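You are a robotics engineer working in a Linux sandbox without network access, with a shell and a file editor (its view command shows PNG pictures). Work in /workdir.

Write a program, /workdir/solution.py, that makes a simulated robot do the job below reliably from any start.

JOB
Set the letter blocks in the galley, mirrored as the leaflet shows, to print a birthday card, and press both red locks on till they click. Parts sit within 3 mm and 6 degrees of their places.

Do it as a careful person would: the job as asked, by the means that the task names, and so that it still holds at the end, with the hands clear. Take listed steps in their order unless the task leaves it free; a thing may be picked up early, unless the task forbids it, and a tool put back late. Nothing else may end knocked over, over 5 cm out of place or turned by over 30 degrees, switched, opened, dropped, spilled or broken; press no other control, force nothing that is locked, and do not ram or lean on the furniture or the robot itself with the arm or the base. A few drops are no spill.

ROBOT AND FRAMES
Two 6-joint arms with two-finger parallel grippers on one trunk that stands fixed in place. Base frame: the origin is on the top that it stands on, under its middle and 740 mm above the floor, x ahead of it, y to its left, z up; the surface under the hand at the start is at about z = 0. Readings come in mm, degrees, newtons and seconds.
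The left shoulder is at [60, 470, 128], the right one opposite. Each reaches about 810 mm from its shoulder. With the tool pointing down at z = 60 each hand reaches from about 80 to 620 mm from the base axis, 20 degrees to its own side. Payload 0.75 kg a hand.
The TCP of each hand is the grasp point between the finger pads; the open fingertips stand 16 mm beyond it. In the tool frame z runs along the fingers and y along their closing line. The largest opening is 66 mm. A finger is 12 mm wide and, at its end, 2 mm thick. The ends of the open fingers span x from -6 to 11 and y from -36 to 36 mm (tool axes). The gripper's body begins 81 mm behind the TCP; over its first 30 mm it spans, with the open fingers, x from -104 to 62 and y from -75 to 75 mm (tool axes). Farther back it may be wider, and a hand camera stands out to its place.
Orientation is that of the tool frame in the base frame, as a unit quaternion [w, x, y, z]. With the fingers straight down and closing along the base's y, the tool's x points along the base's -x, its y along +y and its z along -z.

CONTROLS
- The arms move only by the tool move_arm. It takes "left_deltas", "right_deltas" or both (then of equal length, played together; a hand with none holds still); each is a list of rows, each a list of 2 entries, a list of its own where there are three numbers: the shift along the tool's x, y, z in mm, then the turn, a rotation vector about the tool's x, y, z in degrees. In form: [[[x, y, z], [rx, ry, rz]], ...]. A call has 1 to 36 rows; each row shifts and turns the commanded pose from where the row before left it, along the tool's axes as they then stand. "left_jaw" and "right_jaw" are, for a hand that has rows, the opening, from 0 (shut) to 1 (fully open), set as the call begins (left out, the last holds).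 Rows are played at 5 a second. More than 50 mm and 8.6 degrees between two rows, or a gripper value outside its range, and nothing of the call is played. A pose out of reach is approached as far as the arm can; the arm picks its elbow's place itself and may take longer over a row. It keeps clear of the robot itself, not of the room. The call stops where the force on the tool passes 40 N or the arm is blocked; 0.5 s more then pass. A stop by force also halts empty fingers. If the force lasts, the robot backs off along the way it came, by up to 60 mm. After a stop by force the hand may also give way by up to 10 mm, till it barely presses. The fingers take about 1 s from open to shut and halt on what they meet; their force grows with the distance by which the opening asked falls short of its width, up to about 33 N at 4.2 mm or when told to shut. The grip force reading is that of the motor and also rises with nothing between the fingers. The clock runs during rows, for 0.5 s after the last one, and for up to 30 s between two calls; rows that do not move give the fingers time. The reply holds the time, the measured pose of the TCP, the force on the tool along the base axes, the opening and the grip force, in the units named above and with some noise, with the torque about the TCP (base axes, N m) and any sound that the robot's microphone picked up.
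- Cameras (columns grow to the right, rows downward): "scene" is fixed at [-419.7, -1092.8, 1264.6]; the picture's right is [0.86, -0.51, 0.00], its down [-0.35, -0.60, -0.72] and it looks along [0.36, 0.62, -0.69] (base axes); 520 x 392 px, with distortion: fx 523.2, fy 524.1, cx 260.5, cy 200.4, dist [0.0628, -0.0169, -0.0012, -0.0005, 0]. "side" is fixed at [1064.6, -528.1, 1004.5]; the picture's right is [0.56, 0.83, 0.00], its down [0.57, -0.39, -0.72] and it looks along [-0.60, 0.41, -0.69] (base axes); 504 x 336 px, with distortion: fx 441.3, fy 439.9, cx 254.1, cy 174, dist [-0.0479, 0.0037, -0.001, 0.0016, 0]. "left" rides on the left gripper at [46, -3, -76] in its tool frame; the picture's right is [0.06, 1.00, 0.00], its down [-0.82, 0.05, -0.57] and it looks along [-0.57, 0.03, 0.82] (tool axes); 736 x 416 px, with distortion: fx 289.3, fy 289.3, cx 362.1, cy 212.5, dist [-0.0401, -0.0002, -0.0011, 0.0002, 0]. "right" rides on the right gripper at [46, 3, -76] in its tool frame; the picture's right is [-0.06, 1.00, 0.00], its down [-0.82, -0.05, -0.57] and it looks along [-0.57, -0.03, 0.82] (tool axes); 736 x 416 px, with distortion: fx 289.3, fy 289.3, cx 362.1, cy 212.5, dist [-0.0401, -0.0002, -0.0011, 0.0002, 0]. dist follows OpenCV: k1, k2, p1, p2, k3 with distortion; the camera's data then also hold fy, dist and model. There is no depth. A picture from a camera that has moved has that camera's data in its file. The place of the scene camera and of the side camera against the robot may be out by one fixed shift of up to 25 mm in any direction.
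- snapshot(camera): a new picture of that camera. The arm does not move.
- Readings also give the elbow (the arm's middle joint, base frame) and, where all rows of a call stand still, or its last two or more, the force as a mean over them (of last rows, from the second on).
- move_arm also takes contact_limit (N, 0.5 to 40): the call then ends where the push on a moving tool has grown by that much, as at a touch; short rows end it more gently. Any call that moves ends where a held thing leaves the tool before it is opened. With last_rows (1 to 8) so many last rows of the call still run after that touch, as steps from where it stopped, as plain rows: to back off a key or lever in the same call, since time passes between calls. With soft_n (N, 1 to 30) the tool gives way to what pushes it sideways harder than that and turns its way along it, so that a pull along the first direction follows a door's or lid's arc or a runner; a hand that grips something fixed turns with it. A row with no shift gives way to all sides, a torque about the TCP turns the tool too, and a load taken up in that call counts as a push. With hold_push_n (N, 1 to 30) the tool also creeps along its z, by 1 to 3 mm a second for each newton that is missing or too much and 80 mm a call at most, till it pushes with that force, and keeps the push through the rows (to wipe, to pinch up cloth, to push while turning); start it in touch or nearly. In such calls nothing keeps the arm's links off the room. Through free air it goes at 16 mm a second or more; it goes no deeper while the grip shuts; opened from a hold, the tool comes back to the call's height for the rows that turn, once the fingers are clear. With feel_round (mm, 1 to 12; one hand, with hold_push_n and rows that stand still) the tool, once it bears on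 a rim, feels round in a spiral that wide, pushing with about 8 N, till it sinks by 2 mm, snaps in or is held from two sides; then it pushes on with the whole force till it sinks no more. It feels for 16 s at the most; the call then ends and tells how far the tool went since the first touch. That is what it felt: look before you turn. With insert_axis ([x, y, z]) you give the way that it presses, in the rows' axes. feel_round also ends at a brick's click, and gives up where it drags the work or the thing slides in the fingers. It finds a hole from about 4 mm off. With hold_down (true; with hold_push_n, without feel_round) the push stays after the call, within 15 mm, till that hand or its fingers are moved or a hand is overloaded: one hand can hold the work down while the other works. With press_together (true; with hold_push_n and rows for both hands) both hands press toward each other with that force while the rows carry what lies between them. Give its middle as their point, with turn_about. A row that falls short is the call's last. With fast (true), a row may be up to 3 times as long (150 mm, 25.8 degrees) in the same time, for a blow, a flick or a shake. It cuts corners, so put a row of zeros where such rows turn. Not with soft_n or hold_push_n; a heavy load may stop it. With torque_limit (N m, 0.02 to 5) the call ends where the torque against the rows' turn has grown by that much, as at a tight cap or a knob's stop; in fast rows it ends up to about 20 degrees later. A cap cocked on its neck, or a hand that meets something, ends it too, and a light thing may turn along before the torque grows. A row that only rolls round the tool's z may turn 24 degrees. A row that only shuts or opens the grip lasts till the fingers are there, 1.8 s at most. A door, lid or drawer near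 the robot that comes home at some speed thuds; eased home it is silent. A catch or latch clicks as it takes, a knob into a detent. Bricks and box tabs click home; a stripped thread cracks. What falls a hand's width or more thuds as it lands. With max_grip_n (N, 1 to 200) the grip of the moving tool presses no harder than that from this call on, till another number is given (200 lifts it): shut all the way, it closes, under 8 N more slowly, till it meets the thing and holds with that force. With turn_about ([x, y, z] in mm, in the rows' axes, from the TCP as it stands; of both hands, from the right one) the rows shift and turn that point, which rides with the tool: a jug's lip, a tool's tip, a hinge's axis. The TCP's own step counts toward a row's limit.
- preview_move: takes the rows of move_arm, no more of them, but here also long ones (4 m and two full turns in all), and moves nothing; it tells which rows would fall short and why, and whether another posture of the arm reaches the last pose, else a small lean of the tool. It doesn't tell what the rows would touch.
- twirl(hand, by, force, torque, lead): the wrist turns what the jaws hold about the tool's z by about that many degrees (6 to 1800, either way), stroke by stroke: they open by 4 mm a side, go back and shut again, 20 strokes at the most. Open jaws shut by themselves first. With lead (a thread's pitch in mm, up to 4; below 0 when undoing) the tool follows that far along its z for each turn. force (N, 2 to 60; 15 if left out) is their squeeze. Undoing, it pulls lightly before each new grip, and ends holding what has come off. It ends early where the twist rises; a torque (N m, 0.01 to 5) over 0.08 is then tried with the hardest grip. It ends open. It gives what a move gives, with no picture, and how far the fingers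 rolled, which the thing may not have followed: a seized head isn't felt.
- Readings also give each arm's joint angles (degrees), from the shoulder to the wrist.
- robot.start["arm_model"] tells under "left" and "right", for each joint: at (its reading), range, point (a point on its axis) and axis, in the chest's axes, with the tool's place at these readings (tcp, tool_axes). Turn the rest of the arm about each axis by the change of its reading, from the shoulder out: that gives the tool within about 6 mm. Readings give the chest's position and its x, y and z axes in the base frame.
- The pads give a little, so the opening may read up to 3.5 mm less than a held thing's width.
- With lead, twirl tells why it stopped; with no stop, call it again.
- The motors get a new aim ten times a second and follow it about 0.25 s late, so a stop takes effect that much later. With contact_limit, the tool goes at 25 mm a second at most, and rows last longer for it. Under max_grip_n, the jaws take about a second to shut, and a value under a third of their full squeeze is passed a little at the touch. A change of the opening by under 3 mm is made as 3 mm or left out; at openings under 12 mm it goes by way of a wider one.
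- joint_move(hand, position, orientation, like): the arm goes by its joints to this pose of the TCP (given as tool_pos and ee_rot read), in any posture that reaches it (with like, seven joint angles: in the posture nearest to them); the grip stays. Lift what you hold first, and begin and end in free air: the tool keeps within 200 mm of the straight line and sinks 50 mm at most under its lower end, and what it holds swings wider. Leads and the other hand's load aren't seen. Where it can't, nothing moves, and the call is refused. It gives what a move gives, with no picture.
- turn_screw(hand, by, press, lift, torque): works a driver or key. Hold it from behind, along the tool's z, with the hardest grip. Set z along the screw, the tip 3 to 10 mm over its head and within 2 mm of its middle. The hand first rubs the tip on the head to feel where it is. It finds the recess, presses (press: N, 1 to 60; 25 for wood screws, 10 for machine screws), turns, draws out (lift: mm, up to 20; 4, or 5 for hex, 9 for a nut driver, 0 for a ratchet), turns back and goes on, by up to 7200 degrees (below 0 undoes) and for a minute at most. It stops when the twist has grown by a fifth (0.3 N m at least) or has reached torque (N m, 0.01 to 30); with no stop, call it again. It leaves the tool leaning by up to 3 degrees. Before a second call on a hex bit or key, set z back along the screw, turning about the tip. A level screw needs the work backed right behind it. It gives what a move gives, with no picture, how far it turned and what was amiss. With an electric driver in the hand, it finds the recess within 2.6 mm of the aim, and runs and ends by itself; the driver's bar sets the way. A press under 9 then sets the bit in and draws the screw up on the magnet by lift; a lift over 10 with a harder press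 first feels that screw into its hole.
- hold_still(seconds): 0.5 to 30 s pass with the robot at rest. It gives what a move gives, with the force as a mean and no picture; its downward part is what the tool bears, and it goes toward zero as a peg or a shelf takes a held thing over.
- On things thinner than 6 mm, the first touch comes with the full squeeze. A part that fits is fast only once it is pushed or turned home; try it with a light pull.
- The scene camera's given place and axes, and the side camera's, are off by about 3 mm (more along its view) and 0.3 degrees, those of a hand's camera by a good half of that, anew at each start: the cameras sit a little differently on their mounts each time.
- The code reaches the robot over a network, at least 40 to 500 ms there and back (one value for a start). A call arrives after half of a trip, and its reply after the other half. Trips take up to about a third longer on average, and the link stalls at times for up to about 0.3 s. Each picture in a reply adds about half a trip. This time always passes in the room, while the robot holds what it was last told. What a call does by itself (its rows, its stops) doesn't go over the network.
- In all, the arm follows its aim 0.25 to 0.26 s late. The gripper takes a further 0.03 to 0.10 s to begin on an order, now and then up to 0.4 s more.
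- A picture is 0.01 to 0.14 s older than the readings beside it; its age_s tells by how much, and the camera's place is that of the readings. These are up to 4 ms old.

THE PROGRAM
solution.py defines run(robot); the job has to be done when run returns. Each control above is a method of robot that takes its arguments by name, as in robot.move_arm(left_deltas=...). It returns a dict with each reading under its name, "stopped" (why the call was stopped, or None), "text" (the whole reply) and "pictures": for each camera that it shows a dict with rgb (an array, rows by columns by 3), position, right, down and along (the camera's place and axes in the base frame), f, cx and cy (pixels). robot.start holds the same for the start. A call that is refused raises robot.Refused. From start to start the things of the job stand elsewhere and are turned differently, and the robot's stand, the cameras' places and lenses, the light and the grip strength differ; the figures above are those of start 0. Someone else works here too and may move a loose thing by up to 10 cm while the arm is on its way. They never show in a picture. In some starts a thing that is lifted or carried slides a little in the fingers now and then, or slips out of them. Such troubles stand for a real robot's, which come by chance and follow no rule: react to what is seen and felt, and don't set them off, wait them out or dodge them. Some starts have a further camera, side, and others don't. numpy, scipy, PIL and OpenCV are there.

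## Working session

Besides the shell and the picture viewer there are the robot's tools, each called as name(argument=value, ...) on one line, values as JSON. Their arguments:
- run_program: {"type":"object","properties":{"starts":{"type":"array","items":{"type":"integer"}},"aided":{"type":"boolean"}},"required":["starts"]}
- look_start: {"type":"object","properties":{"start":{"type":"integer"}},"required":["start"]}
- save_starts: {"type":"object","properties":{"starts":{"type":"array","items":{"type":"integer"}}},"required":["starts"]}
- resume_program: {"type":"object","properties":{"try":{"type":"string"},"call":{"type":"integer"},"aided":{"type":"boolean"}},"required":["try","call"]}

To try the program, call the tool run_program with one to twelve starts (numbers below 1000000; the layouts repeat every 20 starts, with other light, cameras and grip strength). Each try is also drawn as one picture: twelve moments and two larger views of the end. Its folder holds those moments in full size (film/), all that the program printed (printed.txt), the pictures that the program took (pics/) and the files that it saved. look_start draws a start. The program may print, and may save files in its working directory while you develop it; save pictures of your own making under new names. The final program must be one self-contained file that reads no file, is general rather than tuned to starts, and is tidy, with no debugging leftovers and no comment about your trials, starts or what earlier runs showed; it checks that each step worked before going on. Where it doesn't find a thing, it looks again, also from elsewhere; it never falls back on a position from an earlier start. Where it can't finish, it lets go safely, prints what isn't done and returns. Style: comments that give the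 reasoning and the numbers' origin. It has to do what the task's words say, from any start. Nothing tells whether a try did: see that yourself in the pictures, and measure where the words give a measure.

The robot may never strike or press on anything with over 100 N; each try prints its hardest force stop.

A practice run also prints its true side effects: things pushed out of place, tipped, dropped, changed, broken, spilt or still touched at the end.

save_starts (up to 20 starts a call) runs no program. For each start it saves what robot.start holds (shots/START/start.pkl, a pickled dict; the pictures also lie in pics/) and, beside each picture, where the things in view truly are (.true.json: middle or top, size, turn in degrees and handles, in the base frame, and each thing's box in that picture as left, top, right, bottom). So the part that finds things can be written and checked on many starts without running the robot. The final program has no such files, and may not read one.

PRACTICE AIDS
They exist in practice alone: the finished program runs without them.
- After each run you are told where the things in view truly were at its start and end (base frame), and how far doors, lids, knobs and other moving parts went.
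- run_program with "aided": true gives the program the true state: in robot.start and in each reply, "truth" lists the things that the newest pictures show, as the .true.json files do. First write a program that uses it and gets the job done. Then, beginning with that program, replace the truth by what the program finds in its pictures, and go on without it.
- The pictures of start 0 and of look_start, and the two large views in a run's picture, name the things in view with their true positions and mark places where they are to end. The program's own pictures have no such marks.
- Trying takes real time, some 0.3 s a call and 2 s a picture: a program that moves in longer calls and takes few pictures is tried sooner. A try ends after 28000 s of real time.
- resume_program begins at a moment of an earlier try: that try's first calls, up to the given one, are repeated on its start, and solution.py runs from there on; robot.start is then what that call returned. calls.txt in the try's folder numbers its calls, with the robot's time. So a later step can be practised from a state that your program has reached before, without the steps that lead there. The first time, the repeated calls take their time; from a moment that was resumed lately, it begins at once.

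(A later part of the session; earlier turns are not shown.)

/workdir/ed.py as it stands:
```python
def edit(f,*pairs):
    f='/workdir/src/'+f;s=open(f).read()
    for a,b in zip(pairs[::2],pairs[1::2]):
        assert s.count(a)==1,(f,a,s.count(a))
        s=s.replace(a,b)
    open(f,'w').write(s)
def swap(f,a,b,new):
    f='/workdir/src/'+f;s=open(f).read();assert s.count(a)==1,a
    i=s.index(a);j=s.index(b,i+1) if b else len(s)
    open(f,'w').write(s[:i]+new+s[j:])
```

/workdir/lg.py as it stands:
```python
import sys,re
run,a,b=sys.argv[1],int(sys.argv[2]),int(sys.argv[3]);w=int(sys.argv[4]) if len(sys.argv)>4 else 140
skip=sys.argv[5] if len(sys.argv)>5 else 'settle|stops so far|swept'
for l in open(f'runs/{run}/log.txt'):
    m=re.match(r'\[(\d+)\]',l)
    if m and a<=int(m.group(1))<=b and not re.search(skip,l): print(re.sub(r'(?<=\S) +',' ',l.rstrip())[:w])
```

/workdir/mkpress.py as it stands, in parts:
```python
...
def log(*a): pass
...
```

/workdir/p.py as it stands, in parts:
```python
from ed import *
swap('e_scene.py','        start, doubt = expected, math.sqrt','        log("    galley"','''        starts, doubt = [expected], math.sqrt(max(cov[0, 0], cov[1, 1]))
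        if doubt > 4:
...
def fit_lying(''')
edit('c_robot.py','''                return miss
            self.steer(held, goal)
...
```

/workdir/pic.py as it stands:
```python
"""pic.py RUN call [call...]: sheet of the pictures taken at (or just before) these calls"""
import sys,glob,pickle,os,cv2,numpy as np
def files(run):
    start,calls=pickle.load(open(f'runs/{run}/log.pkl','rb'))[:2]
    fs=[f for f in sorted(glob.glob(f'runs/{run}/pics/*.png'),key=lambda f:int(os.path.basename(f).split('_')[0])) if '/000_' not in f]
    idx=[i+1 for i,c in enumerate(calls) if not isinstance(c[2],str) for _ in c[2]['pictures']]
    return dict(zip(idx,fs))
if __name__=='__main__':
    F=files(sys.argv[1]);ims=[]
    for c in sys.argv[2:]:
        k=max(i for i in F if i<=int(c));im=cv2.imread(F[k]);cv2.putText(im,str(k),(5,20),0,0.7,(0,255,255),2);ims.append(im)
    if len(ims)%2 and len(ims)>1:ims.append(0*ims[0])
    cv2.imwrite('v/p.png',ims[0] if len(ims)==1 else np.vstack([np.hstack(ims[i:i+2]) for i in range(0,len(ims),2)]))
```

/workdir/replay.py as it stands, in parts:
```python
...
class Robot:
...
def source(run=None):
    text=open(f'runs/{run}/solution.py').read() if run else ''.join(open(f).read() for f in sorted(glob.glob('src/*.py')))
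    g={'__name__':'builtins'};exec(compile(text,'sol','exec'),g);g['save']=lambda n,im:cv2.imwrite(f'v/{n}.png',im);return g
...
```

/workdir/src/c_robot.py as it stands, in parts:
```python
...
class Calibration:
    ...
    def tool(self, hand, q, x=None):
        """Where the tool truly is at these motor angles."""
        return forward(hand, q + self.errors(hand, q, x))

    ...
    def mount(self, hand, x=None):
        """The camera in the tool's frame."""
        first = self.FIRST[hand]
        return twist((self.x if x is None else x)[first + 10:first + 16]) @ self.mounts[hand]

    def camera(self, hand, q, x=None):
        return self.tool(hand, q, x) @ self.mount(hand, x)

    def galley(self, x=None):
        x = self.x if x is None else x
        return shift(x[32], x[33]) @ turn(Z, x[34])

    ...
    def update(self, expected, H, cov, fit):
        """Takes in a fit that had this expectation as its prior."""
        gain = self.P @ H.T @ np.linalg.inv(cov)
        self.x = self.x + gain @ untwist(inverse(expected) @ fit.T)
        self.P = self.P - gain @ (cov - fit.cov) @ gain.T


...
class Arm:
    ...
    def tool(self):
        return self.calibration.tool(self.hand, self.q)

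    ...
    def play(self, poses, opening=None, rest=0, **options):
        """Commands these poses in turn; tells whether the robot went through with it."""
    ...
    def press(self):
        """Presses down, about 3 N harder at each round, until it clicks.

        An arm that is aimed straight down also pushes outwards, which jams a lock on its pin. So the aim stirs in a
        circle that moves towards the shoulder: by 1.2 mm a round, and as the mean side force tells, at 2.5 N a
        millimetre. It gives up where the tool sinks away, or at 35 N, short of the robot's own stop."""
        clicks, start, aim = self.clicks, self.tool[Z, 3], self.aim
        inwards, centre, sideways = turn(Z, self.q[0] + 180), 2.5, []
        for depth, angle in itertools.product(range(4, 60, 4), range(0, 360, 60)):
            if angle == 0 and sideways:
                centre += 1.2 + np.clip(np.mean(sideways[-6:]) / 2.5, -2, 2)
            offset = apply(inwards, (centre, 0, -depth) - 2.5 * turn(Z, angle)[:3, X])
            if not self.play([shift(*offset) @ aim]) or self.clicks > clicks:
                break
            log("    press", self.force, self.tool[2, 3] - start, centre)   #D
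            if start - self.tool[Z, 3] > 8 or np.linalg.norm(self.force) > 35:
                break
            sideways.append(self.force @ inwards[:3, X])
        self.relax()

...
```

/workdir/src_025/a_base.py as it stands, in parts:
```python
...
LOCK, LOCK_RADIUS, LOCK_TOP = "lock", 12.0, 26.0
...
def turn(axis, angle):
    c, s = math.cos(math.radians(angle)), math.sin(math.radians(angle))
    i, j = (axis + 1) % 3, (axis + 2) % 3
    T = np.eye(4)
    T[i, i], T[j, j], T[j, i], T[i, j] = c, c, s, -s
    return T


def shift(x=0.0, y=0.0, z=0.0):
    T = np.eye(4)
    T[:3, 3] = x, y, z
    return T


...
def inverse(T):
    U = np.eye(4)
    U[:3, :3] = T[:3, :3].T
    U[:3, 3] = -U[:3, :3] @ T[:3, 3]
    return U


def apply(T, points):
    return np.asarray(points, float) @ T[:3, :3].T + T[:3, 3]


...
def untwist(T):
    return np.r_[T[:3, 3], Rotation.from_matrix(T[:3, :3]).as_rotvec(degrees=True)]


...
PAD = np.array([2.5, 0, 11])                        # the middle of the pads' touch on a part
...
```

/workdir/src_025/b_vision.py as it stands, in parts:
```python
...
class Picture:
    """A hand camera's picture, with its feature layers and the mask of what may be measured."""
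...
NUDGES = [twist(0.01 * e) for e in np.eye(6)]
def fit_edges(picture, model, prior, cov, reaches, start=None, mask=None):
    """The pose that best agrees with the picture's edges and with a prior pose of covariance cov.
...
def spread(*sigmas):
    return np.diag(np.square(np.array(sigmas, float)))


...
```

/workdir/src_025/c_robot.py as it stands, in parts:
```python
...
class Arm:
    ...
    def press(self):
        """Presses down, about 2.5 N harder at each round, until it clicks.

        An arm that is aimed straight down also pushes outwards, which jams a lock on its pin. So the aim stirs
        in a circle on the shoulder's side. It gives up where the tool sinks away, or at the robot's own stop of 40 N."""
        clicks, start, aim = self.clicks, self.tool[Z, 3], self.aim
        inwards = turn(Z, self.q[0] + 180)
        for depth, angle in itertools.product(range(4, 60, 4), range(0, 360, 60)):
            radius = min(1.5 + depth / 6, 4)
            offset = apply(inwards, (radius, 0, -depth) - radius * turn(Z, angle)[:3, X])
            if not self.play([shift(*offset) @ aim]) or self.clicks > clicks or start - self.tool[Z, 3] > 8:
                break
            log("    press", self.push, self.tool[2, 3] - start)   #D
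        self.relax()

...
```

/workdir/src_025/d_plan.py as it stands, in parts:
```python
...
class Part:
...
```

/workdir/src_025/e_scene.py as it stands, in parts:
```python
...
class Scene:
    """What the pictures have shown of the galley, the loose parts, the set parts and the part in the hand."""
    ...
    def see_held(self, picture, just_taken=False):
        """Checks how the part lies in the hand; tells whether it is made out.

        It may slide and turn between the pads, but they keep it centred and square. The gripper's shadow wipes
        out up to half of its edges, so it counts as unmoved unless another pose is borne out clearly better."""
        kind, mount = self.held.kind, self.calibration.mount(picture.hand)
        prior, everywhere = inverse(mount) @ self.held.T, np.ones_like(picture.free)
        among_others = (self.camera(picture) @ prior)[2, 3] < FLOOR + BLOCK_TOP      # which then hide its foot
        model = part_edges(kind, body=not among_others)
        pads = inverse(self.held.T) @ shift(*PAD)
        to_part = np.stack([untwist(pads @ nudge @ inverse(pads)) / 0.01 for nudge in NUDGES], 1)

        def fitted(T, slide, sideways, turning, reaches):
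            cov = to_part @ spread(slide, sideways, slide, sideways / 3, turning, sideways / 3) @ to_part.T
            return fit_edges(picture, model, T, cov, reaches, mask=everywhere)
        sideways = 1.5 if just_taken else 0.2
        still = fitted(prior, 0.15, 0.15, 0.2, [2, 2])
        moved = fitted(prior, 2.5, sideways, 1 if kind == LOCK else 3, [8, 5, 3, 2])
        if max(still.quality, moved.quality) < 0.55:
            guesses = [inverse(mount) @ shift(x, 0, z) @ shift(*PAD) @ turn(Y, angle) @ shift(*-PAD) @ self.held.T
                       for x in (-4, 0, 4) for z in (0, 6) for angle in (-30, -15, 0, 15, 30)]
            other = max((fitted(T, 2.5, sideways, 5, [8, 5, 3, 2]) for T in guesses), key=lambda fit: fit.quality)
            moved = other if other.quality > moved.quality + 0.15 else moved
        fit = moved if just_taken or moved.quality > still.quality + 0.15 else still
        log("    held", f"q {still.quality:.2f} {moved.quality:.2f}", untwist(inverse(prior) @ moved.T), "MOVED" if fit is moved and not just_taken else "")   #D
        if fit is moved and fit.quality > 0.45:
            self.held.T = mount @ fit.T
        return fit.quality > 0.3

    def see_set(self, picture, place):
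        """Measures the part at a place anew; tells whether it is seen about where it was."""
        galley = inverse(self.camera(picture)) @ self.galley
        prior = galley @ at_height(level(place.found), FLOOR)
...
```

```bash
cd /workdir && python3 - <<'EOF'
from ed import *
edit('c_robot.py','''millimetre. It gives up where the tool sinks away, or at 35 N, short of the robot's own stop."""''','''millimetre. It gives up where the tool sinks away, or at the robot's own stop of 40 N."""''',
'''            if not self.play([shift(*offset) @ aim]) or self.clicks > clicks:
                break
            log("    press", self.force, self.tool[2, 3] - start, centre)   #D
            if start - self.tool[Z, 3] > 8 or np.linalg.norm(self.force) > 35:
                break
''','''            if not self.play([shift(*offset) @ aim]) or self.clicks > clicks or start - self.tool[Z, 3] > 8:
                break
            log("    press", self.force, self.tool[2, 3] - start, centre)   #D
''')
EOF
python3 build.py; python3 lg.py 025_start139 545 700 150 'settle|swept' | head -110
```

```text
2065 lines
[546] part lock [-0.33 -0.02 0.82 -0.16 -0.2 -0. ] z 4.7 score 1.78
[548] part lock [-0.11 0.31 -0.5 0.5 -0.32 -0.01] z 4.2 score 1.78
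[551] gripped 22.8 24.0
[553] held q 0.46 0.74 [-0.11 -0.2 -1.51 0.04 -0.78 -0. ]
[553] in hand [ 1.4 -0.2 0.26 0.04 -0.77 -0. ]
[556] held q 0.59 0.59 [-0.29 0.06 0.94 -0. -0.68 0. ]
[556] galley left doubt 0.8 q 0.89 n 358 ends 126/129 True [ 1.15 0.17 -0.04 -0.01 0.15 -0.23]
[558] held q 0.56 0.56 [-0.37 0.02 1.04 0. -0.03 0. ]
[558] galley left doubt 0.8 q 0.90 n 342 ends 133/140 True [-0.24 -0.09 0.08 0. 0.08 -0.03]
[564] held q 0.34 0.58 [-1.76 0. 3.12 -0. 0.36 -0. ] MOVED
[564] galley left doubt 0.7 q 0.86 n 316 ends 128/142 True [0.23 0.18 0.22 0.01 0.09 0.01]
[564] peck [0. 0.] [ 0.32 -0.65 15.43 0.2 0.36 -0.07]
[571] held q 0.57 0.58 [-0.6 -0. 0.92 0. -0.25 0. ]
[571] galley left doubt 0.7 q 0.84 n 312 ends 130/143 True [-0.5 -0.24 -0.02 0.03 0.08 -0.02]
[571] peck [0. 0.] [-1.14 -0.21 7.56 0.08 0.51 0.02]
[584] held q 0.52 0.57 [-1. 0.06 1.12 0. 0.28 -0. ]
[584] galley left doubt 0.7 q 0.86 n 313 ends 131/143 True [0.18 0.02 0.05 0.03 0.06 0. ]
[584] peck [0. 0.] [-0.67 -0.19 8.9 0.57 0.99 0.04]
[590] held q 0.52 0.56 [-0.99 0.03 1.23 0.01 0.05 -0. ]
[590] galley left doubt 0.7 q 0.85 n 315 ends 130/143 True [-0.13 0.16 -0.12 0.01 0.07 -0. ]
[590] peck [0. 0.] [-0.74 -0.25 8.34 -0.26 0.27 0.08]
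[597] held q 0.53 0.55 [-0.9 -0. 1.08 0. 0.02 -0. ]
[597] galley left doubt 0.7 q 0.86 n 313 ends 130/143 True [-0.07 -0.16 -0.07 0.02 0.08 0. ]
[597] peck [-1.3 0. ] [-0.78 -0.18 8.45 -0.09 1.03 0.09]
[603] held q 0.58 0.60 [-0.9 0.06 1.03 0. 0.09 -0. ]
[603] galley left doubt 0.7 q 0.85 n 311 ends 127/142 True [ 0.02 0.1 -0.19 0.02 0.05 0.01]
[603] peck [-1.3 0. ] [-0.82 -0.19 8.27 0.2 0.79 0.09]
[607] held q 0.57 0.61 [-0.95 0.09 1.3 0. -0.04 -0. ]
[607] galley left doubt 0.7 q 0.84 n 312 ends 120/139 True [ 0.6 -0.03 -0. 0.01 0.11 -0.04]
[607] peck [1.3 0. ] [ 0.78 -1.21 15.29 -0.24 -0.06 0.08]
[613] held q 0.53 0.58 [-1.19 0.08 1.59 0. 0.06 -0. ]
[613] galley left doubt 0.7 q 0.85 n 308 ends 124/139 True [-0.15 0.09 -0.15 0.04 0.07 0.01]
[613] peck [1.3 0. ] [ 0.8 -0.83 14.7 0.55 -0.16 0.04]
[625] held q 0.35 0.57 [-1.5 0.08 1.9 0. 0.24 -0. ] MOVED
[625] galley left doubt 0.7 q 0.84 n 312 ends 130/143 True [-0.43 0.05 -0.12 0.03 0.08 -0.04]
[625] peck [0. 1.3] [-1.85 -0.14 10.86 -0.04 0.21 -0.46]
[631] held q 0.57 0.57 [ 0.04 -0.04 -0.05 0. -0.26 0. ]
[631] galley left doubt 0.7 q 0.86 n 309 ends 131/142 True [ 0.02 0.12 -0.07 0.03 0.04 0.01]
[631] peck [0. 1.3] [-1.92 -0.11 10.62 1.08 0.14 -0.26]
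[637] held q 0.53 0.56 [-0.67 0.02 1.01 0. 0.2 -0. ]
[637] galley left doubt 0.7 q 0.81 n 310 ends 112/141 True [ 1.97 0.14 -0.47 0.01 0.27 0.04]
[637] peck [-0. -1.3] [-0.93 -2.19 17.12 0.09 -0.31 0.02]
[643] held q 0.52 0.56 [-0.71 0.03 0.97 0. 0.33 -0. ]
[643] galley left doubt 0.7 q 0.76 n 310 ends 103/137 True [ 0.27 -0.08 -0.23 -0.05 0.21 0.01]
[643] peck [-0. -1.3] [-0.94 -5.04 17.82 0.69 -0.33 -0.15]
[652] held q 0.50 0.55 [-0.97 0.06 1.31 0. 0.27 -0. ]
[652] galley left doubt 0.7 q 0.80 n 311 ends 118/143 True [-1.01 -0.19 -0.17 -0.01 0.1 0. ]
[652] peck [-2.2 0. ] [-1.65 -0.41 12.01 0.13 0.08 0.07]
[658] held q 0.51 0.55 [-0.99 0.07 1.36 0. 0.25 -0. ]
[658] galley left doubt 0.7 q 0.80 n 311 ends 120/143 True [-0.48 -0.12 -0.24 0.01 0.09 -0.03]
[658] peck [-2.2 0. ] [-1.57 -0.38 11.89 -0.13 -0.21 0.07]
[665] held q 0.49 0.58 [-1.05 0.11 1.53 0.01 0.16 -0. ]
[665] galley left doubt 0.7 q 0.75 n 308 ends 105/140 True [ 0.83 0.03 -0.39 0.02 0.19 0.01]
[665] peck [-1.56 -1.56] [-1.23 -1.4 16.14 -0.78 -0.52 -0.02]
[669] held q 0.48 0.56 [-1.05 0.09 1.52 0. 0.18 -0. ]
[669] galley left doubt 0.7 q 0.73 n 310 ends 99/141 True [ 0.47 0.18 -0.48 0.03 0.27 0.02]
[669] peck [-1.56 -1.56] [-1.85 -1.15 15.76 -0.78 -0.4 0.07]
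[678] held q 0.33 0.51 [-1.39 0.09 1.87 0.01 0.42 -0. ] MOVED
[678] galley left doubt 0.8 q 0.68 n 306 ends 83/138 False [ 0.8 -0.16 -0.52 -0.02 0.28 0.03]
[678] galley left doubt 8.0 q 0.68 n 317 ends 84/138 False [ 0.9 -0.15 -0.53 -0.03 0.29 0.03]
[678] SETBACK the galley isn't where it was
[682] held q 0.52 0.53 [ 0. 0.06 -0.34 0. 0.01 -0. ]
```

```bash
cd /workdir && python3 pic.py 025_start139 558 564 590 678 && sed -n '/^def lock_edges/,/^def [a-z_]*(/p;/^def part_edges/,/^def [a-z_]*(/p;/^def fit_edges/,/^def [a-z_]*(/p' src/b_vision.py
```

```text
def lock_edges(eye):
    """The cylinder's silhouette: the far side of its top, the near side of its foot and the two lines between."""
    radius = LOCK_RADIUS - 0.45         # flutes, rounded edges and blur make it look this much slimmer
    a = np.radians(np.arange(0, 360, 5.0))
    out = np.c_[np.cos(a), np.sin(a), 0 * a]
    rim = np.c_[radius * out, np.cross([0, 0, 1], out), out, np.full(len(a), SCARLET)]
    wall = facing(rim, eye)
    rim[:, 2] = np.where(wall, 0 if eye[2] > 0 else LOCK_TOP, LOCK_TOP if eye[2] > LOCK_TOP else 0)
    distance = math.hypot(eye[0], eye[1])
    if distance < 1.5 * LOCK_RADIUS:
        return rim
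    sides = []
    for sign in (1, -1):
        b = math.atan2(eye[1], eye[0]) + sign * math.acos(radius / distance)
        n = np.array([math.cos(b), math.sin(b), 0])
        sides += [[*(radius * n + (0, 0, z)), 0, 0, 1, *n, SCARLET] for z in np.arange(2, LOCK_TOP - 1, 1.5)]
    return np.vstack([rim, sides])


def part_edges(kind, body=True):
def part_edges(kind, body=True):
    return lock_edges if kind == LOCK else lambda eye: block_edges(kind, eye, body)


@dataclass
class Fit:
    T: np.ndarray           # the thing in the camera's frame
    cov: np.ndarray
    edges: np.ndarray
    seen: np.ndarray        # the edge points in view
    good: np.ndarray        # those that the picture bears out

    @property
    def quality(self):
        """The share borne out; a thing that is mostly hidden can't score high."""
        return self.good.sum() / max(self.seen.sum(), 40)


def find_edges(picture, mask, T, edges, reach):
def fit_edges(picture, model, prior, cov, reaches, start=None, mask=None):
    """The pose that best agrees with the picture's edges and with a prior pose of covariance cov.

    Blur makes bright areas a little wider; that is fitted along, for each layer."""
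    mask = picture.free if mask is None else mask
    T = prior if start is None else start
    weight = np.eye(9) / 0.25 ** 2
    weight[:6, :6] = np.linalg.inv(cov)
    x = np.zeros(9)
    for reach in reaches:
        edges = model(inverse(T)[:3, 3])
        u, across, offset, seen, found = find_edges(picture, mask, T, edges, reach)
        J = np.stack([np.sum((picture.project(apply(T @ n, edges[:, :3])) - u) * across, 1) / 0.01 for n in NUDGES]
                     + [edges[:, 9] == layer for layer in (WOOD, RED, SCARLET)], 1)
        off_prior = np.r_[untwist(inverse(prior) @ T), 0, 0, 0]
        x[:6] = 0
        for scale in np.geomspace(reach, max(0.5, reach / 5), 5):
            w = found / (1 + ((offset - J @ x) / scale) ** 2) ** 2 / max(0.6, reach / 3) ** 2
            H = J.T @ (J * w[:, None]) + weight
            x = np.linalg.solve(H, J.T @ (w * offset) - weight @ off_prior)
        T = T @ twist(x[:6])
    return Fit(T, np.linalg.inv(H)[:6, :6], edges, seen, found & (abs(offset - J @ x) < 1))


def spread(*sigmas):
```

View /workdir/v/p.png

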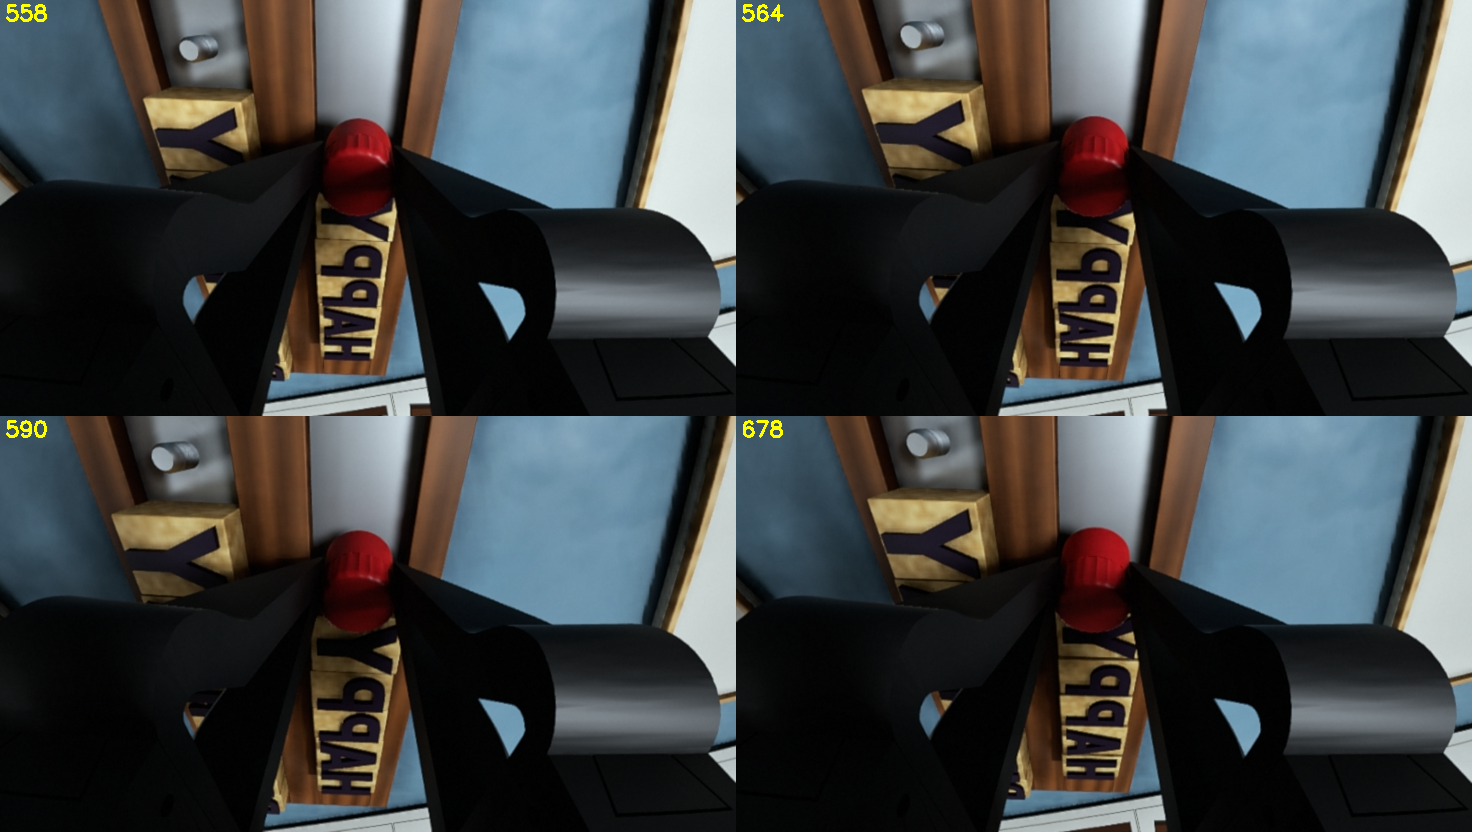

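```bash
cd /workdir && cat > crop.py <<'EOF'
"""crop.py RUN:call ...: zoomed crops round the held part"""
import sys,cv2,numpy as np
from pic import files
ims=[]
for a in sys.argv[1:]:
    run,cs=a.split(':');F=files(run)
    for c in cs.split(','):
        k=max(i for i in F if i<=int(c));im=cv2.imread(F[k])[90:240,300:420];im=cv2.resize((255*(im/255.)**0.7).astype('u1'),None,fx=2,fy=2,interpolation=cv2.INTER_CUBIC)
        cv2.putText(im,f'{run[-3:]}@{k}',(5,20),0,0.6,(0,255,255),2);ims.append(im)
while len(ims)%6:ims.append(0*ims[0])
cv2.imwrite('v/p.png',np.vstack([np.hstack(ims[i:i+6]) for i in range(0,len(ims),6)]))
EOF
python3 lg.py 025_start135 560 590 120 'settle|galley'; python3 lg.py 025_start137 535 570 120 'settle|galley';  python3 lg.py 025_start125 600 625 120 'settle|galley'; python3 crop.py 025_start135:570,576 025_start125:607,613 025_start132:552,558 025_start137:545,553,560,569 025_start139:558,678
```

```text
[560] held q 0.68 0.69 [-0.52 0.04 1.21 0. -0.27 0. ]
[562] held q 0.46 0.52 [-0.61 -0.01 1.85 0. 0.08 -0. ]
[568] held q 0.54 0.59 [-0.39 0.08 1.04 0.01 -0.69 0. ]
[568] peck [0. 0.] [-2.49 -2.31 12.51 -0.1 -0.58 -0.07]
[569] swept 1 [-2.47 -2.26 12.63 -0.61 0.34 -0.27]
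[570] swept 2 [ 0.09 -0.06 10.42 0.28 -0.72 0.43]
[571] swept 3.5 [-0.53 0.26 6.74 -0.15 0.1 -0.17]
[576] held q 0.49 0.70 [ 0.08 -0. -5.51 0. 18.71 -0.01] MOVED
[576] peck [0. 0.] [-0.44 -0.23 -6. 0.56 18.16 0.28]
[581] set the lock of HAPPY q 0.86 seen 1.00 [-1.48 -0.2 3.59 0.47 -0.57 0.28]
[581] set Y, letter 5 of HAPPY q 0.99 seen 1.00 [-0.13 0.5 0.84 0.11 -0.11 0.17]
[536] held q 0.68 0.68 [ 0.48 0.27 -1.15 0.51 -0.09 -0. ]
[536] in hand [-0.31 0.27 -1.43 0.51 0.63 -0. ]
[539] held q 0.66 0.68 [ 0.08 0.26 -0.17 0. -0.16 0. ]
[541] held q 0.62 0.61 [ 0. 0.24 0.62 0. -0.16 0. ]
[553] held q 0.20 0.75 [ 3.72 0.51 0.3 -0.01 -16.52 0.15] MOVED
[553] peck [0. 0.] [ 0.32 3.03 15.51 0.02 -16.75 0.29]
[554] swept 1 [-3.46 3.41 16.37 0.7 0. 0.15]
[555] swept 2 [-3.48 2.06 15.68 -0.11 -0.54 0.22]
[556] swept 3.5 [-3.56 2.22 15.73 0.92 0.02 0.13]
[560] held q 0.06 0.54 [-1.49 0.27 2.01 -0. 0. -0. ] MOVED
[560] peck [0. 0.] [-5.26 4.4 16.59 0.39 0.28 0.06]
[569] held q 0.53 0.55 [ 7.93 -0.21 -1.27 -0. -22.95 0.2 ]
[613] held q 0.37 0.61 [ 0.17 0.16 -3.11 0.01 10.77 -0.02] MOVED
[613] peck [0. 0.] [-0.48 0.78 -4.14 0.41 10.33 0.07]
[618] set the lock of HAPPY q 0.79 seen 1.00 [-1.56 0.19 3.68 0.5 -0.32 0.07]
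[618] set Y, letter 5 of HAPPY q 0.97 seen 1.00 [ 0.02 -0.28 0.85 -0.17 0.14 -0.03]
```

View /workdir/v/p.png

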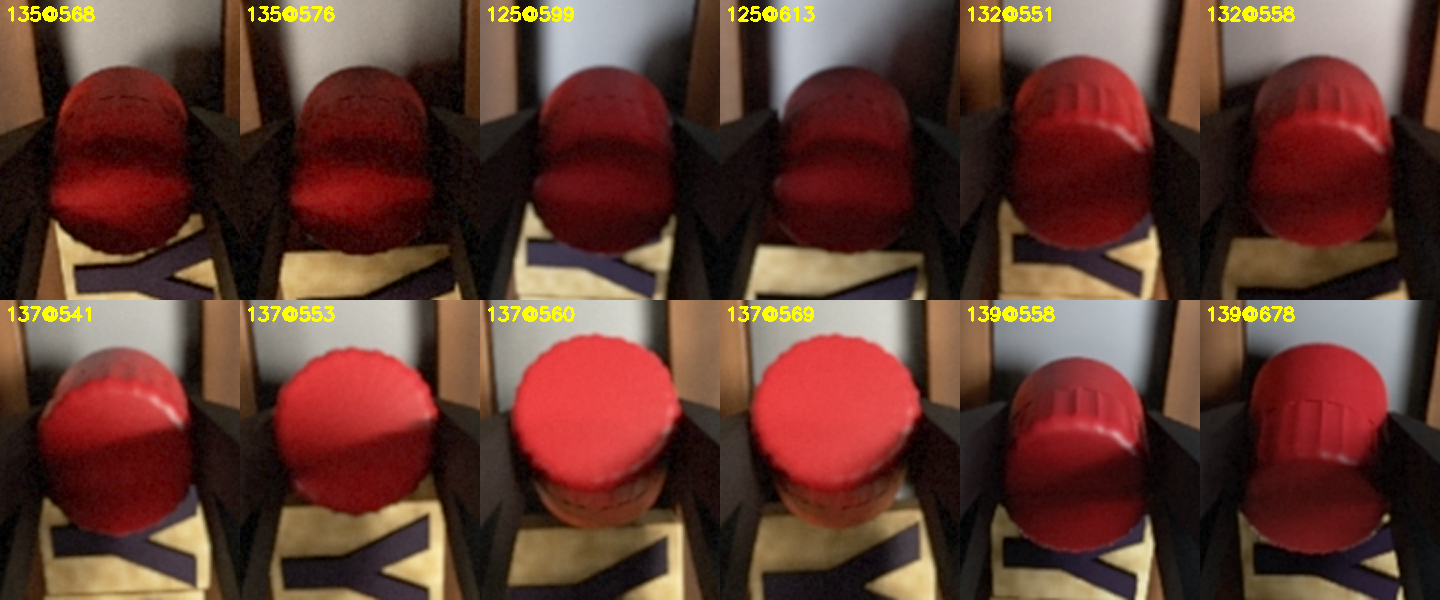

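```bash
cd /workdir && cat replay.py && cat > collect_held2.py <<'EOF'
from replay import *
import os
out=[]
for run in sys.argv[1:]:
    g=source(run);g['log']=lambda *x:0
    old=g['Scene'].see_held
    def sh(self,picture,just_taken=False):
        before=self.held.T.copy();r=old(self,picture,just_taken)
        out.append(dict(run=run,call=len(g['_CALLS']),kind=self.held.kind,before=before,after=self.held.T.copy(),just=just_taken,mount=self.calibration.mount(picture.hand),camera=self.camera(picture),galley=self.galley.copy(),ok=r,raw=last[0]))
        return r
    g['Scene'].see_held=sh
    last=[None];oldP=g['Picture'].__init__
    def pi(self,d,*a):
        last[0]={k:v for k,v in d.items() if k!='rgb'};oldP(self,d,*a)
    g['Picture'].__init__=pi
    r=Robot(run);job=g['Job'](g['_Spy'](r))
    try:job.do()
    except End as e:print(e)
    os.makedirs('held2',exist_ok=True);pickle.dump(out,open(f'held2/{run}.pkl','wb'));print(run,len(out),sum(o['kind']=='lock' for o in out),flush=True);out=[]
EOF
ls -d runs/024_start10[014679] runs/025* | sed 's,runs/,,' > /tmp/rl; (OMP_NUM_THREADS=1 timeout 570 xargs -a /tmp/rl -n 1 -P 2 python3 collect_held2.py) 2>&1 | tail -20
```

```text
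"""replays a logged run with the solution.py that made it; collects every fit"""
import pickle,glob,cv2,sys,os,numpy as np
np.set_printoptions(linewidth=200,suppress=True,precision=2)
class Refused(Exception):pass
class End(BaseException):pass
class Robot:
    Refused=Refused
    def __init__(s,run,stop=10**9):
        s.start,s.calls=pickle.load(open(f'runs/{run}/log.pkl','rb'))[:2];s.i=0;s.stop=stop
        s.files=[f for f in sorted(glob.glob(f'runs/{run}/pics/*.png'),key=lambda f:int(os.path.basename(f).split('_')[0])) if '/000_' not in f];s.k=0
    def __getattr__(s,name):
        def call(**kw):
            if s.i>=min(len(s.calls),s.stop) or s.calls[s.i][0]!=name:raise End(f'{s.i} {name}')
            r=s.calls[s.i][2];s.i+=1
            if isinstance(r,str):raise Refused(r)
            for c in r['pictures'].values():c['rgb']=cv2.imread(s.files[s.k])[:,:,::-1].copy();s.k+=1
            return r
        return call
def source(run=None):
    text=open(f'runs/{run}/solution.py').read() if run else ''.join(open(f).read() for f in sorted(glob.glob('src/*.py')))
    g={'__name__':'builtins'};exec(compile(text,'sol','exec'),g);g['save']=lambda n,im:cv2.imwrite(f'v/{n}.png',im);return g
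def replay(run,stop=10**9,quiet=False,g=None):
    g=g or source(run);r=Robot(run,stop)
    if quiet:g['log']=lambda *a:0
    job=g['Job'](g['_Spy'](r))
    try:job.do()
    except (End,g['Setback']) as e:print('END',repr(e))
    return g,job,r
if __name__=='__main__':replay(sys.argv[1])
024_start101 96 10
024_start100 94 14
024_start104 96 8
024_start106 88 8
024_start107 82 9
024_start109 95 9
025_start122 80 8
025_start125 84 10
025_start130 93 8
025_start131 80 8
025_start132 77 8
025_start133 80 9
025_start134 78 10
025_start135 82 9
025_start136 84 9
025_start137 89 17
025_start138 76 8
025_start139 125 52
```

```bash
cd /workdir && sed -n '1,/^def block_edges/p' src/b_vision.py | head -130; sed -n '/^def find_edges/,/^def fit_edges/p' src/b_vision.py; sed -n 1,25p src/d_plan.py
```

```text
# ---------------------------------------------------------------------------------------------- pictures

WOOD, RED, SCARLET, INKLESS = range(4)      # a picture's feature layers


class Picture:
    """A hand camera's picture, with its feature layers and the mask of what may be measured."""

    def __init__(self, data):
        self.lens = np.array([[data["f"], 0, data["cx"]], [0, data["fy"], data["cy"]], [0, 0, 1]])
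        self.dist = np.array(data["dist"], float)
        axes = np.array([data["right"], data["down"], data["along"]]).T
        self.read = pose(Rotation.from_matrix(axes), data["position"])      # the camera's pose as the motors tell it
        self.rgb = np.asarray(data["rgb"], np.uint8)
        self.free = np.ones(self.rgb.shape[:2], np.uint8)

    @property
    @lru_cache(maxsize=4)       # 5 MB a picture
    def layers(self):
        """Red less blue tells wood from the grey, white and blue around it, also in shade. A lock has as little green
        as blue, wood has more. The last layer tells bare wood from the dark letters at any brightness."""
        r, g, b = cv2.split(cv2.GaussianBlur(self.rgb.astype(np.float32), (0, 0), 0.7))
        return cv2.merge([r - b, r, r - g - 1.5 * np.maximum(g - b, 0),
                          0.6 * np.log(r + 20) + 2 * (r - b) / (r + b + 20)])

    def project(self, points):
        """Pixels of points in the camera's frame."""
        depth = np.maximum(points[..., 2], 1.0)
        x, y = points[..., 0] / depth, points[..., 1] / depth
        k1, k2, p1, p2, _ = self.dist
        r = np.minimum(x * x + y * y, 4)
        g = 1 + k1 * r + k2 * r * r
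        u = np.stack([x * g + 2 * p1 * x * y + p2 * (r + 2 * x * x), y * g + p1 * (r + 2 * y * y) + 2 * p2 * x * y], -1)
        return u * np.diag(self.lens)[:2] + self.lens[:2, 2]

    @staticmethod
    def sample(image, pixels):
        u = pixels.astype(np.float32)
        if u.ndim == 2:
            return cv2.remap(image, u[None, :, 0], u[None, :, 1], cv2.INTER_LINEAR)[0]
        return cv2.remap(image, u[..., 0], u[..., 1], cv2.INTER_LINEAR)

    def plan(self, image, T, xs, ys, z):
        """The image as it falls on the plane at height z of the frame T (given in the camera's frame)."""
        x, y = np.meshgrid(xs, ys)
        return self.sample(image, self.project(apply(T, np.stack([x, y, np.full_like(x, z, float)], -1))))

    def hide(self, mask, points, margin):
        """Strikes the hull of these points (camera frame) from a mask."""
        if points[:, 2].min() > 10:
            hull = cv2.convexHull(np.round(self.project(points)).astype(np.int32))
            cv2.fillConvexPoly(mask, hull, 0)
            cv2.polylines(mask, [hull], True, 0, 2 * margin + 1)

    def hide_fingers(self, tool, opening, margin):
        """Strikes the fingers, given the tool's pose in the camera's frame, and the picture's border."""
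        self.free[:] = 1
        for side in (1, -1):
            outline = np.array([(7.9, 4.4, 16), (7.5, 0, 16), (-1.3, 0, 16), (-13.9, 1, -19), (19, 36, -35)])
            a, b, c, d, e = self.project(apply(tool, (outline + (0, opening / 2, 0)) * (1, side, 1)))
            far = a[0] + side * 900
            polygon = np.array([a, b, c, c + 5 * (d - c), (far, 900), (far, e[1] - 12), e])
            cv2.fillPoly(self.free, [np.round(polygon).astype(np.int32)], 0)
        self.free = cv2.erode(self.free, np.ones((2 * margin + 1,) * 2, np.uint8), borderValue=0)


# ---------------------------------------------------------------------------------------------- edge models
# A model takes the camera's place in the thing's frame and gives rows of: a point on an edge, the edge's
# direction, the direction in which the layer falls off across it, and the layer.

def outline_edges(polygon, z, step, inset, layer):
    rows = []
    polygon = np.array(polygon, float)
    for a, b in zip(polygon, np.roll(polygon, -1, 0)):
        length = np.linalg.norm(b - a)
        d = (b - a) / length
        spare = min(inset, length / 2)
        n = max(1, round((length - 2 * spare) / step))
        for s in spare + (length - 2 * spare) * (np.arange(n) + 0.5) / n:
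            rows.append([*(a + d * s), z, *d, 0, d[1], -d[0], 0, layer])
    return np.array(rows)


def box_edges(extent):
    """The twelve edges of a box that stands on the origin, each with the normals of its two faces."""
    rows, normals, axes = [], [], np.eye(3)
    for k, s, t in itertools.product(range(3), (1, -1), (1, -1)):
        a, b = s * axes[k - 1], t * axes[k - 2]
        for along in np.linspace(-1, 1, round(extent[k] - 3)) * (extent[k] / 2 - 2):
            rows.append([*((a + b + axes[Z]) * extent / 2 + along * axes[k]), *axes[k], *(a + b), WOOD])
            normals.append([a, b])
    return np.array(rows), np.array(normals)


def facing(edges, eye):
    return np.sum(edges[:, 6:9] * (eye - edges[:, :3]), 1) > 0


GALLEY_EDGES = outline_edges(GALLEY_OUTLINE, RAIL_TOP, 2.0, 1.0, WOOD)
GLYPH_EDGES = {k: np.vstack([outline_edges(c, BLOCK_TOP, 1.0, 0.8, RED) for c in GLYPHS[k]]) for k in GLYPHS}
BODY_EDGES = {k: box_edges(np.array([WIDTH[k], BLOCK_LENGTH, BODY_TOP])) for k in GLYPHS}


def block_edges(letter, eye, body=True):
def find_edges(picture, mask, T, edges, reach):
    """Looks across each edge, up to reach pixels either way, for the strongest step near it."""
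    points = edges[:, :3]
    u = picture.project(apply(T, points))
    along = unit(picture.project(apply(T, points + 0.1 * edges[:, 3:6])) - u)
    across = np.c_[along[:, 1], -along[:, 0]]
    across *= np.sign(np.sum(across * (picture.project(apply(T, points + 0.1 * edges[:, 6:9])) - u), 1))[:, None]
    steps = np.arange(-reach - 1, reach + 1.01, 0.5)
    line = u[:, None] + steps[None, :, None] * across[:, None]
    i = np.arange(len(edges))
    profile = sum(picture.sample(picture.layers, line + k * along[:, None]) for k in (-1, 0, 1)) / 3
    profile = profile[i, :, edges[:, 9].astype(int)]
    fall, steps = profile[:, :-2] - profile[:, 2:], steps[1:-1]
    peak = (fall[:, 1:-1] >= fall[:, :-2]) & (fall[:, 1:-1] > fall[:, 2:])
    score = np.where(peak, fall[:, 1:-1] * np.exp(-0.5 * (steps[1:-1] / reach) ** 2), 0)
    k = score.argmax(1) + 1
    a, b, c = fall[i, k - 1], fall[i, k], fall[i, k + 1]
    offset = steps[k] + 0.25 * (a - c) / np.minimum(a - 2 * b + c, -1e-6)
    seen = (picture.sample(mask, u) > 0) & (apply(T, points)[:, 2] > 20)
    found = seen & (score.max(1) > 0) & (b > 3)          # 3 grey levels a pixel stand clear of the grain
    return u, across, offset, seen, found


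NUDGES = [twist(0.01 * e) for e in np.eye(6)]


def fit_edges(picture, model, prior, cov, reaches, start=None, mask=None):

# ---------------------------------------------------------------------------------------------- choosing grasps

CARRY = 48.0            # a carried part's underside: 17 mm over a lock on a tray, and no far drop if it slips
GRIP_HEIGHT = 11.5      # fingertips over a part's underside: they stay 3.5 mm over the rails
SLANT = 7.0             # of a block going into its channel: one end leads by 4 mm, and it still has 0.8 mm of play
# A lying part is taken with the tool leaning one way and put down with it leaning the other; the last 18 degrees
# it falls by itself. The gripper's body may lean 32 degrees and its camera 40 before they come as low as other parts.
TIPPING, TIPPING_WAYS = 72, [(0, 32), (180, -40)]
# The gripper's outline in the tool frame: body, camera, wrist and open fingers.
GRIPPER = np.array([(x, s * y, z) for s in (1, -1) for x, y, z in
                    [(-104, 35, -81), (-104, 35, -111), (-25, 75, -81), (25, 75, -81), (62, 35, -68), (62, 35, -111),
                     (40, 40, -200), (-40, 40, -200), (0, 56, -19), (0, 36, 16)]], float)
# A finger's inner and outer corners, y counted from its pad, at four heights over its tip.
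FINGER = np.array([(x, y, 16 - h) for h in (0, 6, 12, 18) for x in np.linspace(-1.3 - 0.36 * h, 7.9 + 0.18 * h, 3)
                   for y in (0, 2.2 + 0.26 * h, 4.4 + 0.52 * h)])


@dataclass(eq=False)
class Part:
    kind: str
    T: np.ndarray           # in the base frame
    score: float = 0.0
```

```bash
cd /workdir && cat > t_piv.py <<'EOF'
"""pivot-only sweep for held locks, relative to the pose at pick-up"""
from replay import *
from pic import files
g=source();globals().update({k:v for k,v in g.items() if not k.startswith('__') and k not in('run',)})
def load(o):
    F=files(o['run']);p=Picture({**o['raw'],'rgb':cv2.imread(F[o['call']])[:,:,::-1].copy()});return p
def fitted(p,o,held,slide,side,turning,reaches,pad=PAD):
    pads=inverse(held)@shift(*pad);tp=np.stack([untwist(pads@n@inverse(pads))/0.01 for n in NUDGES],1)
    return fit_edges(p,lock_edges,inverse(o['mount'])@held,tp@spread(slide,side,slide,side/3,turning,side/3)@tp.T,reaches,mask=np.ones_like(p.free))
def pivoted(held,a,pad=PAD):return shift(*pad)@turn(Y,a)@shift(*-pad)@held
if __name__=='__main__':
  for arg in sys.argv[1:]:
    run,cs=arg.split(':');D=pickle.load(open(f'held2/{run}.pkl','rb'));cs=[int(c) for c in cs.split(',')]
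    for o in D:
        if o['just']:base=o['after']
        if o['call'] in cs:
            p=load(o)
            for pad in (PAD,np.array([2.5,0,6.])):
                r=[]
                for a in range(-50,51,10):
                    f=fitted(p,o,pivoted(base,a,pad),0.5,0.2,6,[6,4,3,2],pad);T=o['mount']@f.T
                    r.append((round(f.quality,2),round(untwist(T@inverse(base))[4]),apply(T@inverse(base),pad)-pad))
                r.sort(key=lambda x:-x[0]);b=r[0];c=[x for x in r if abs(x[1]-b[1])>6][0]
                print(run[-3:],o['call'],f'still {fitted(p,o,base,.15,.15,.2,[2,2]).quality:.2f}' if pad is PAD else ' '*10,'best',*b,'next',*c[:2])
EOF
python3 t_piv.py 025_start135:562,568,576 025_start125:613 025_start132:558 025_start137:541,553,560,569,632,641 025_start139:558,564,590,625,678,726,776,835
```

```text
135 562 still 0.46 best 0.55 3 [-0.57  0.01 -0.11] next 0.44 -54
135 562            best 0.52 2 [-0.36 -0.11 -0.56] next 0.44 -30
135 568 still 0.54 best 0.58 2 [-0.34  0.08  0.17] next 0.42 -51
135 568            best 0.58 3 [-1.06  0.05  0.85] next 0.43 -21
135 576 still 0.49 best 0.5 1 [-0.11  0.08 -0.27] next 0.43 -51
135 576            best 0.51 1 [-0.43 -0.43  0.11] next 0.36 -18
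125 613 still 0.37 best 0.44 -14 [-0.86  0.64 -0.01] next 0.41 2
125 613            best 0.45 -12 [-0.07  0.62  0.44] next 0.38 1
132 558 still 0.51 best 0.52 1 [-0.34  0.05 -0.33] next 0.48 9
132 558            best 0.56 4 [-1.45 -0.15  0.53] next 0.42 -16
137 541 still 0.62 best 0.62 0 [-0.05  0.2  -0.27] next 0.39 -38
137 541            best 0.68 -26 [-1.2   0.25  0.19] next 0.63 0
137 553 still 0.20 best 0.71 -24 [ 0.65  0.46 -0.16] next 0.57 -47
137 553            best 0.29 22 [ 1.28 -0.26  1.19] next 0.23 33
137 560 still 0.22 best 0.54 -40 [1.72 0.41 0.86] next 0.35 6
137 560            best 0.35 5 [ 0.24 -0.12  0.25] next 0.31 -31
137 569 still 0.18 best 0.47 -44 [1.69 0.4  0.88] next 0.31 -36
137 569            best 0.3 5 [0.29 0.06 0.24] next 0.29 -27
137 632 still 0.20 best 0.53 7 [-0.53 -0.02 -0.14] next 0.45 -5
137 632            best 0.54 6 [-0.78  0.04 -0.27] next 0.47 -13
137 641 still 0.06 best 0.52 10 [-0.69  0.1  -0.15] next 0.41 21
137 641            best 0.55 8 [-0.77  0.18 -0.93] next 0.25 -7
139 558 still 0.56 best 0.56 1 [-0.2   0.03 -0.09] next 0.5 -16
139 558            best 0.57 3 [-0.97  0.05  0.66] next 0.46 -35
139 564 still 0.34 best 0.6 5 [-0.35 -0.01 -0.15] next 0.49 -15
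139 564            best 0.59 6 [-1.04  0.01  0.06] next 0.49 -14
139 590 still 0.28 best 0.61 12 [-1.03 -0.04  0.63] next 0.38 -14
139 590            best 0.59 7 [-0.55 -0.05 -0.61] next 0.41 -13
139 625 still 0.29 best 0.62 13 [-0.92 -0.01  0.44] next 0.39 -13
139 625            best 0.6 8 [-0.55 -0.07 -0.68] next 0.39 -17
139 678 still 0.25 best 0.6 16 [-0.28  0.06 -0.67] next 0.32 -15
139 678            best 0.57 14 [-1.06  0.02 -0.91] next 0.36 -18
139 726 still 0.34 best 0.68 4 [ 0.02 -0.08 -0.13] next 0.43 12
139 726            best 0.68 4 [-0.32 -0.09 -0.18] next 0.44 -14
139 776 still 0.34 best 0.61 8 [-0.13 -0.03  0.12] next 0.38 17
139 776            best 0.62 8 [-0.55 -0.01 -0.19] next 0.35 -16
139 835 still 0.27 best 0.58 12 [-0.12  0.01  0.25] next 0.31 -9
139 835            best 0.58 11 [-0.47  0.05 -0.61] next 0.35 -19
```

```bash
cd /workdir && python3 - <<'EOF'
from ed import *
edit('e_scene.py','''        def fitted(T, slide, sideways, turning, reaches):
            cov = to_part @ spread(slide, sideways, slide, sideways / 3, turning, sideways / 3) @ to_part.T
            return fit_edges(picture, model, T, cov, reaches, mask=everywhere)
        sideways = 1.5 if just_taken else 0.2
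        still = fitted(prior, 0.15, 0.15, 0.2, [2, 2])
        moved = fitted(prior, 2.5, sideways, 1 if kind == LOCK else 3, [8, 5, 3, 2])
        if max(still.quality, moved.quality) < 0.55:
            guesses = [inverse(mount) @ shift(x, 0, z) @ shift(*PAD) @ turn(Y, angle) @ shift(*-PAD) @ self.held.T
                       for x in (-4, 0, 4) for z in (0, 6) for angle in (-30, -15, 0, 15, 30)]
            other = max((fitted(T, 2.5, sideways, 5, [8, 5, 3, 2]) for T in guesses), key=lambda fit: fit.quality)
            moved = other if other.quality > moved.quality + 0.15 else moved
''','''        sideways = 1.5 if just_taken else 0.2

        def fitted(slide, turning, x=0, z=0, angle=0, reaches=(8, 5, 3, 2)):
            guess = inverse(mount) @ shift(x, 0, z) @ shift(*PAD) @ turn(Y, angle) @ shift(*-PAD) @ self.held.T
            cov = to_part @ spread(slide, sideways, slide, sideways / 3, turning, sideways / 3) @ to_part.T
            return fit_edges(picture, model, guess, cov, reaches, mask=everywhere)
        still, moved = fitted(0.15, 0.2, reaches=(2, 2)), fitted(2.5, 1 if kind == LOCK else 3)
        if kind == LOCK and not just_taken:
            # A lock that bears on its pin swivels, which looks much like a slide towards the camera, but is likelier.
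            swivels = {angle: fitted(0.5, 6, angle=angle) for angle in range(-40, 41, 10)}
            other = swivels[max(swivels, key=lambda angle: swivels[angle].quality - abs(angle) / 200)]
            moved = other if other.quality > moved.quality - 0.05 else moved
        elif kind != LOCK and max(still.quality, moved.quality) < 0.55:
            other = max((fitted(2.5, 5, x, z, angle) for x in (-4, 0, 4) for z in (0, 6) for angle in range(-30, 31, 15)),
                        key=lambda fit: fit.quality)
            moved = other if other.quality > moved.quality + 0.15 else moved
''')
edit('e_scene.py','''for nudge in NUDGES], 1)

        sideways''','''for nudge in NUDGES], 1)
        sideways''')
EOF
cat > t_held2.py <<'EOF'
from t_piv import *
kinds=sys.argv[1]
for f in sorted(glob.glob('held2/*.pkl')):
    D=pickle.load(open(f,'rb'));F=files(D[0]['run'])
    for o in D:
        if (o['kind']=='lock')!=(kinds=='lock'):continue
        class C:
            def mount(s,h):return o['mount']
            def camera(s,h,q):return o['camera']
        if o['just']:S=Scene(C());S.held=Part(o['kind'],o['before']);base=None
        p=Picture({**o['raw'],'rgb':cv2.imread(F[o['call']])[:,:,::-1].copy()});p.hand=p.q=0
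        g['_LOG'].clear();ok=S.see_held(p,o['just']);l=g['_LOG'][-1]
        if base is None:base=S.held.T.copy()
        d=S.held.T@inverse(base);was=np.abs(o['after']-o['before']).max()>1e-6 and not o['just']
        if 'MOVED' in l or not ok or was:print(o['run'][-3:],o['call'],l[8:25],'MOVED'*('MOVED' in l),'was'*bool(was),'' if ok else 'LOST','pad',apply(d,PAD)-PAD,f'angle {untwist(d)[4]:.0f}')
EOF
python3 t_held2.py lock
```

```text
100 767 held q 0.49 0.51   was  pad [ 0.  0. -0.] angle 0
107 647 held q 0.51 0.58   was  pad [ 0.  0. -0.] angle 0
125 613 held q 0.40 0.38   was  pad [ 0.  0. -0.] angle 0
130 700 held q 0.49 0.74  MOVED was  pad [-0.12 -0.03  0.72] angle -3
132 558 held q 0.52 0.54   was  pad [ 0. -0. -0.] angle 0
135 576 held q 0.51 0.48   was  pad [-0. -0.  0.] angle 0
137 553 held q 0.21 0.69  MOVED was  pad [1.95 0.18 0.83] angle -8
137 560 held q 0.04 0.57  MOVED was  pad [1.46 0.3  1.84] angle -41
137 632 held q 0.21 0.49  MOVED was  pad [-0.57 -0.09 -0.12] angle 7
137 641 held q 0.50 0.52   was  pad [-0.57 -0.09 -0.12] angle 7
139 564 held q 0.34 0.59  MOVED was  pad [-0.24 -0.04 -0.34] angle 5
139 625 held q 0.48 0.61   was  pad [-0.24 -0.04 -0.34] angle 5
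139 637 held q 0.30 0.58  MOVED   pad [-0.32  0.05 -0.53] angle 13
139 678 held q 0.50 0.59   was  pad [-0.32  0.05 -0.53] angle 13
139 726 held q 0.34 0.68  MOVED was  pad [ 0.02 -0.09 -0.13] angle 4
139 776 held q 0.41 0.62  MOVED was  pad [ 0.07 -0.03 -0.31] angle 8
139 835 held q 0.53 0.58   was  pad [ 0.07 -0.03 -0.31] angle 8
```

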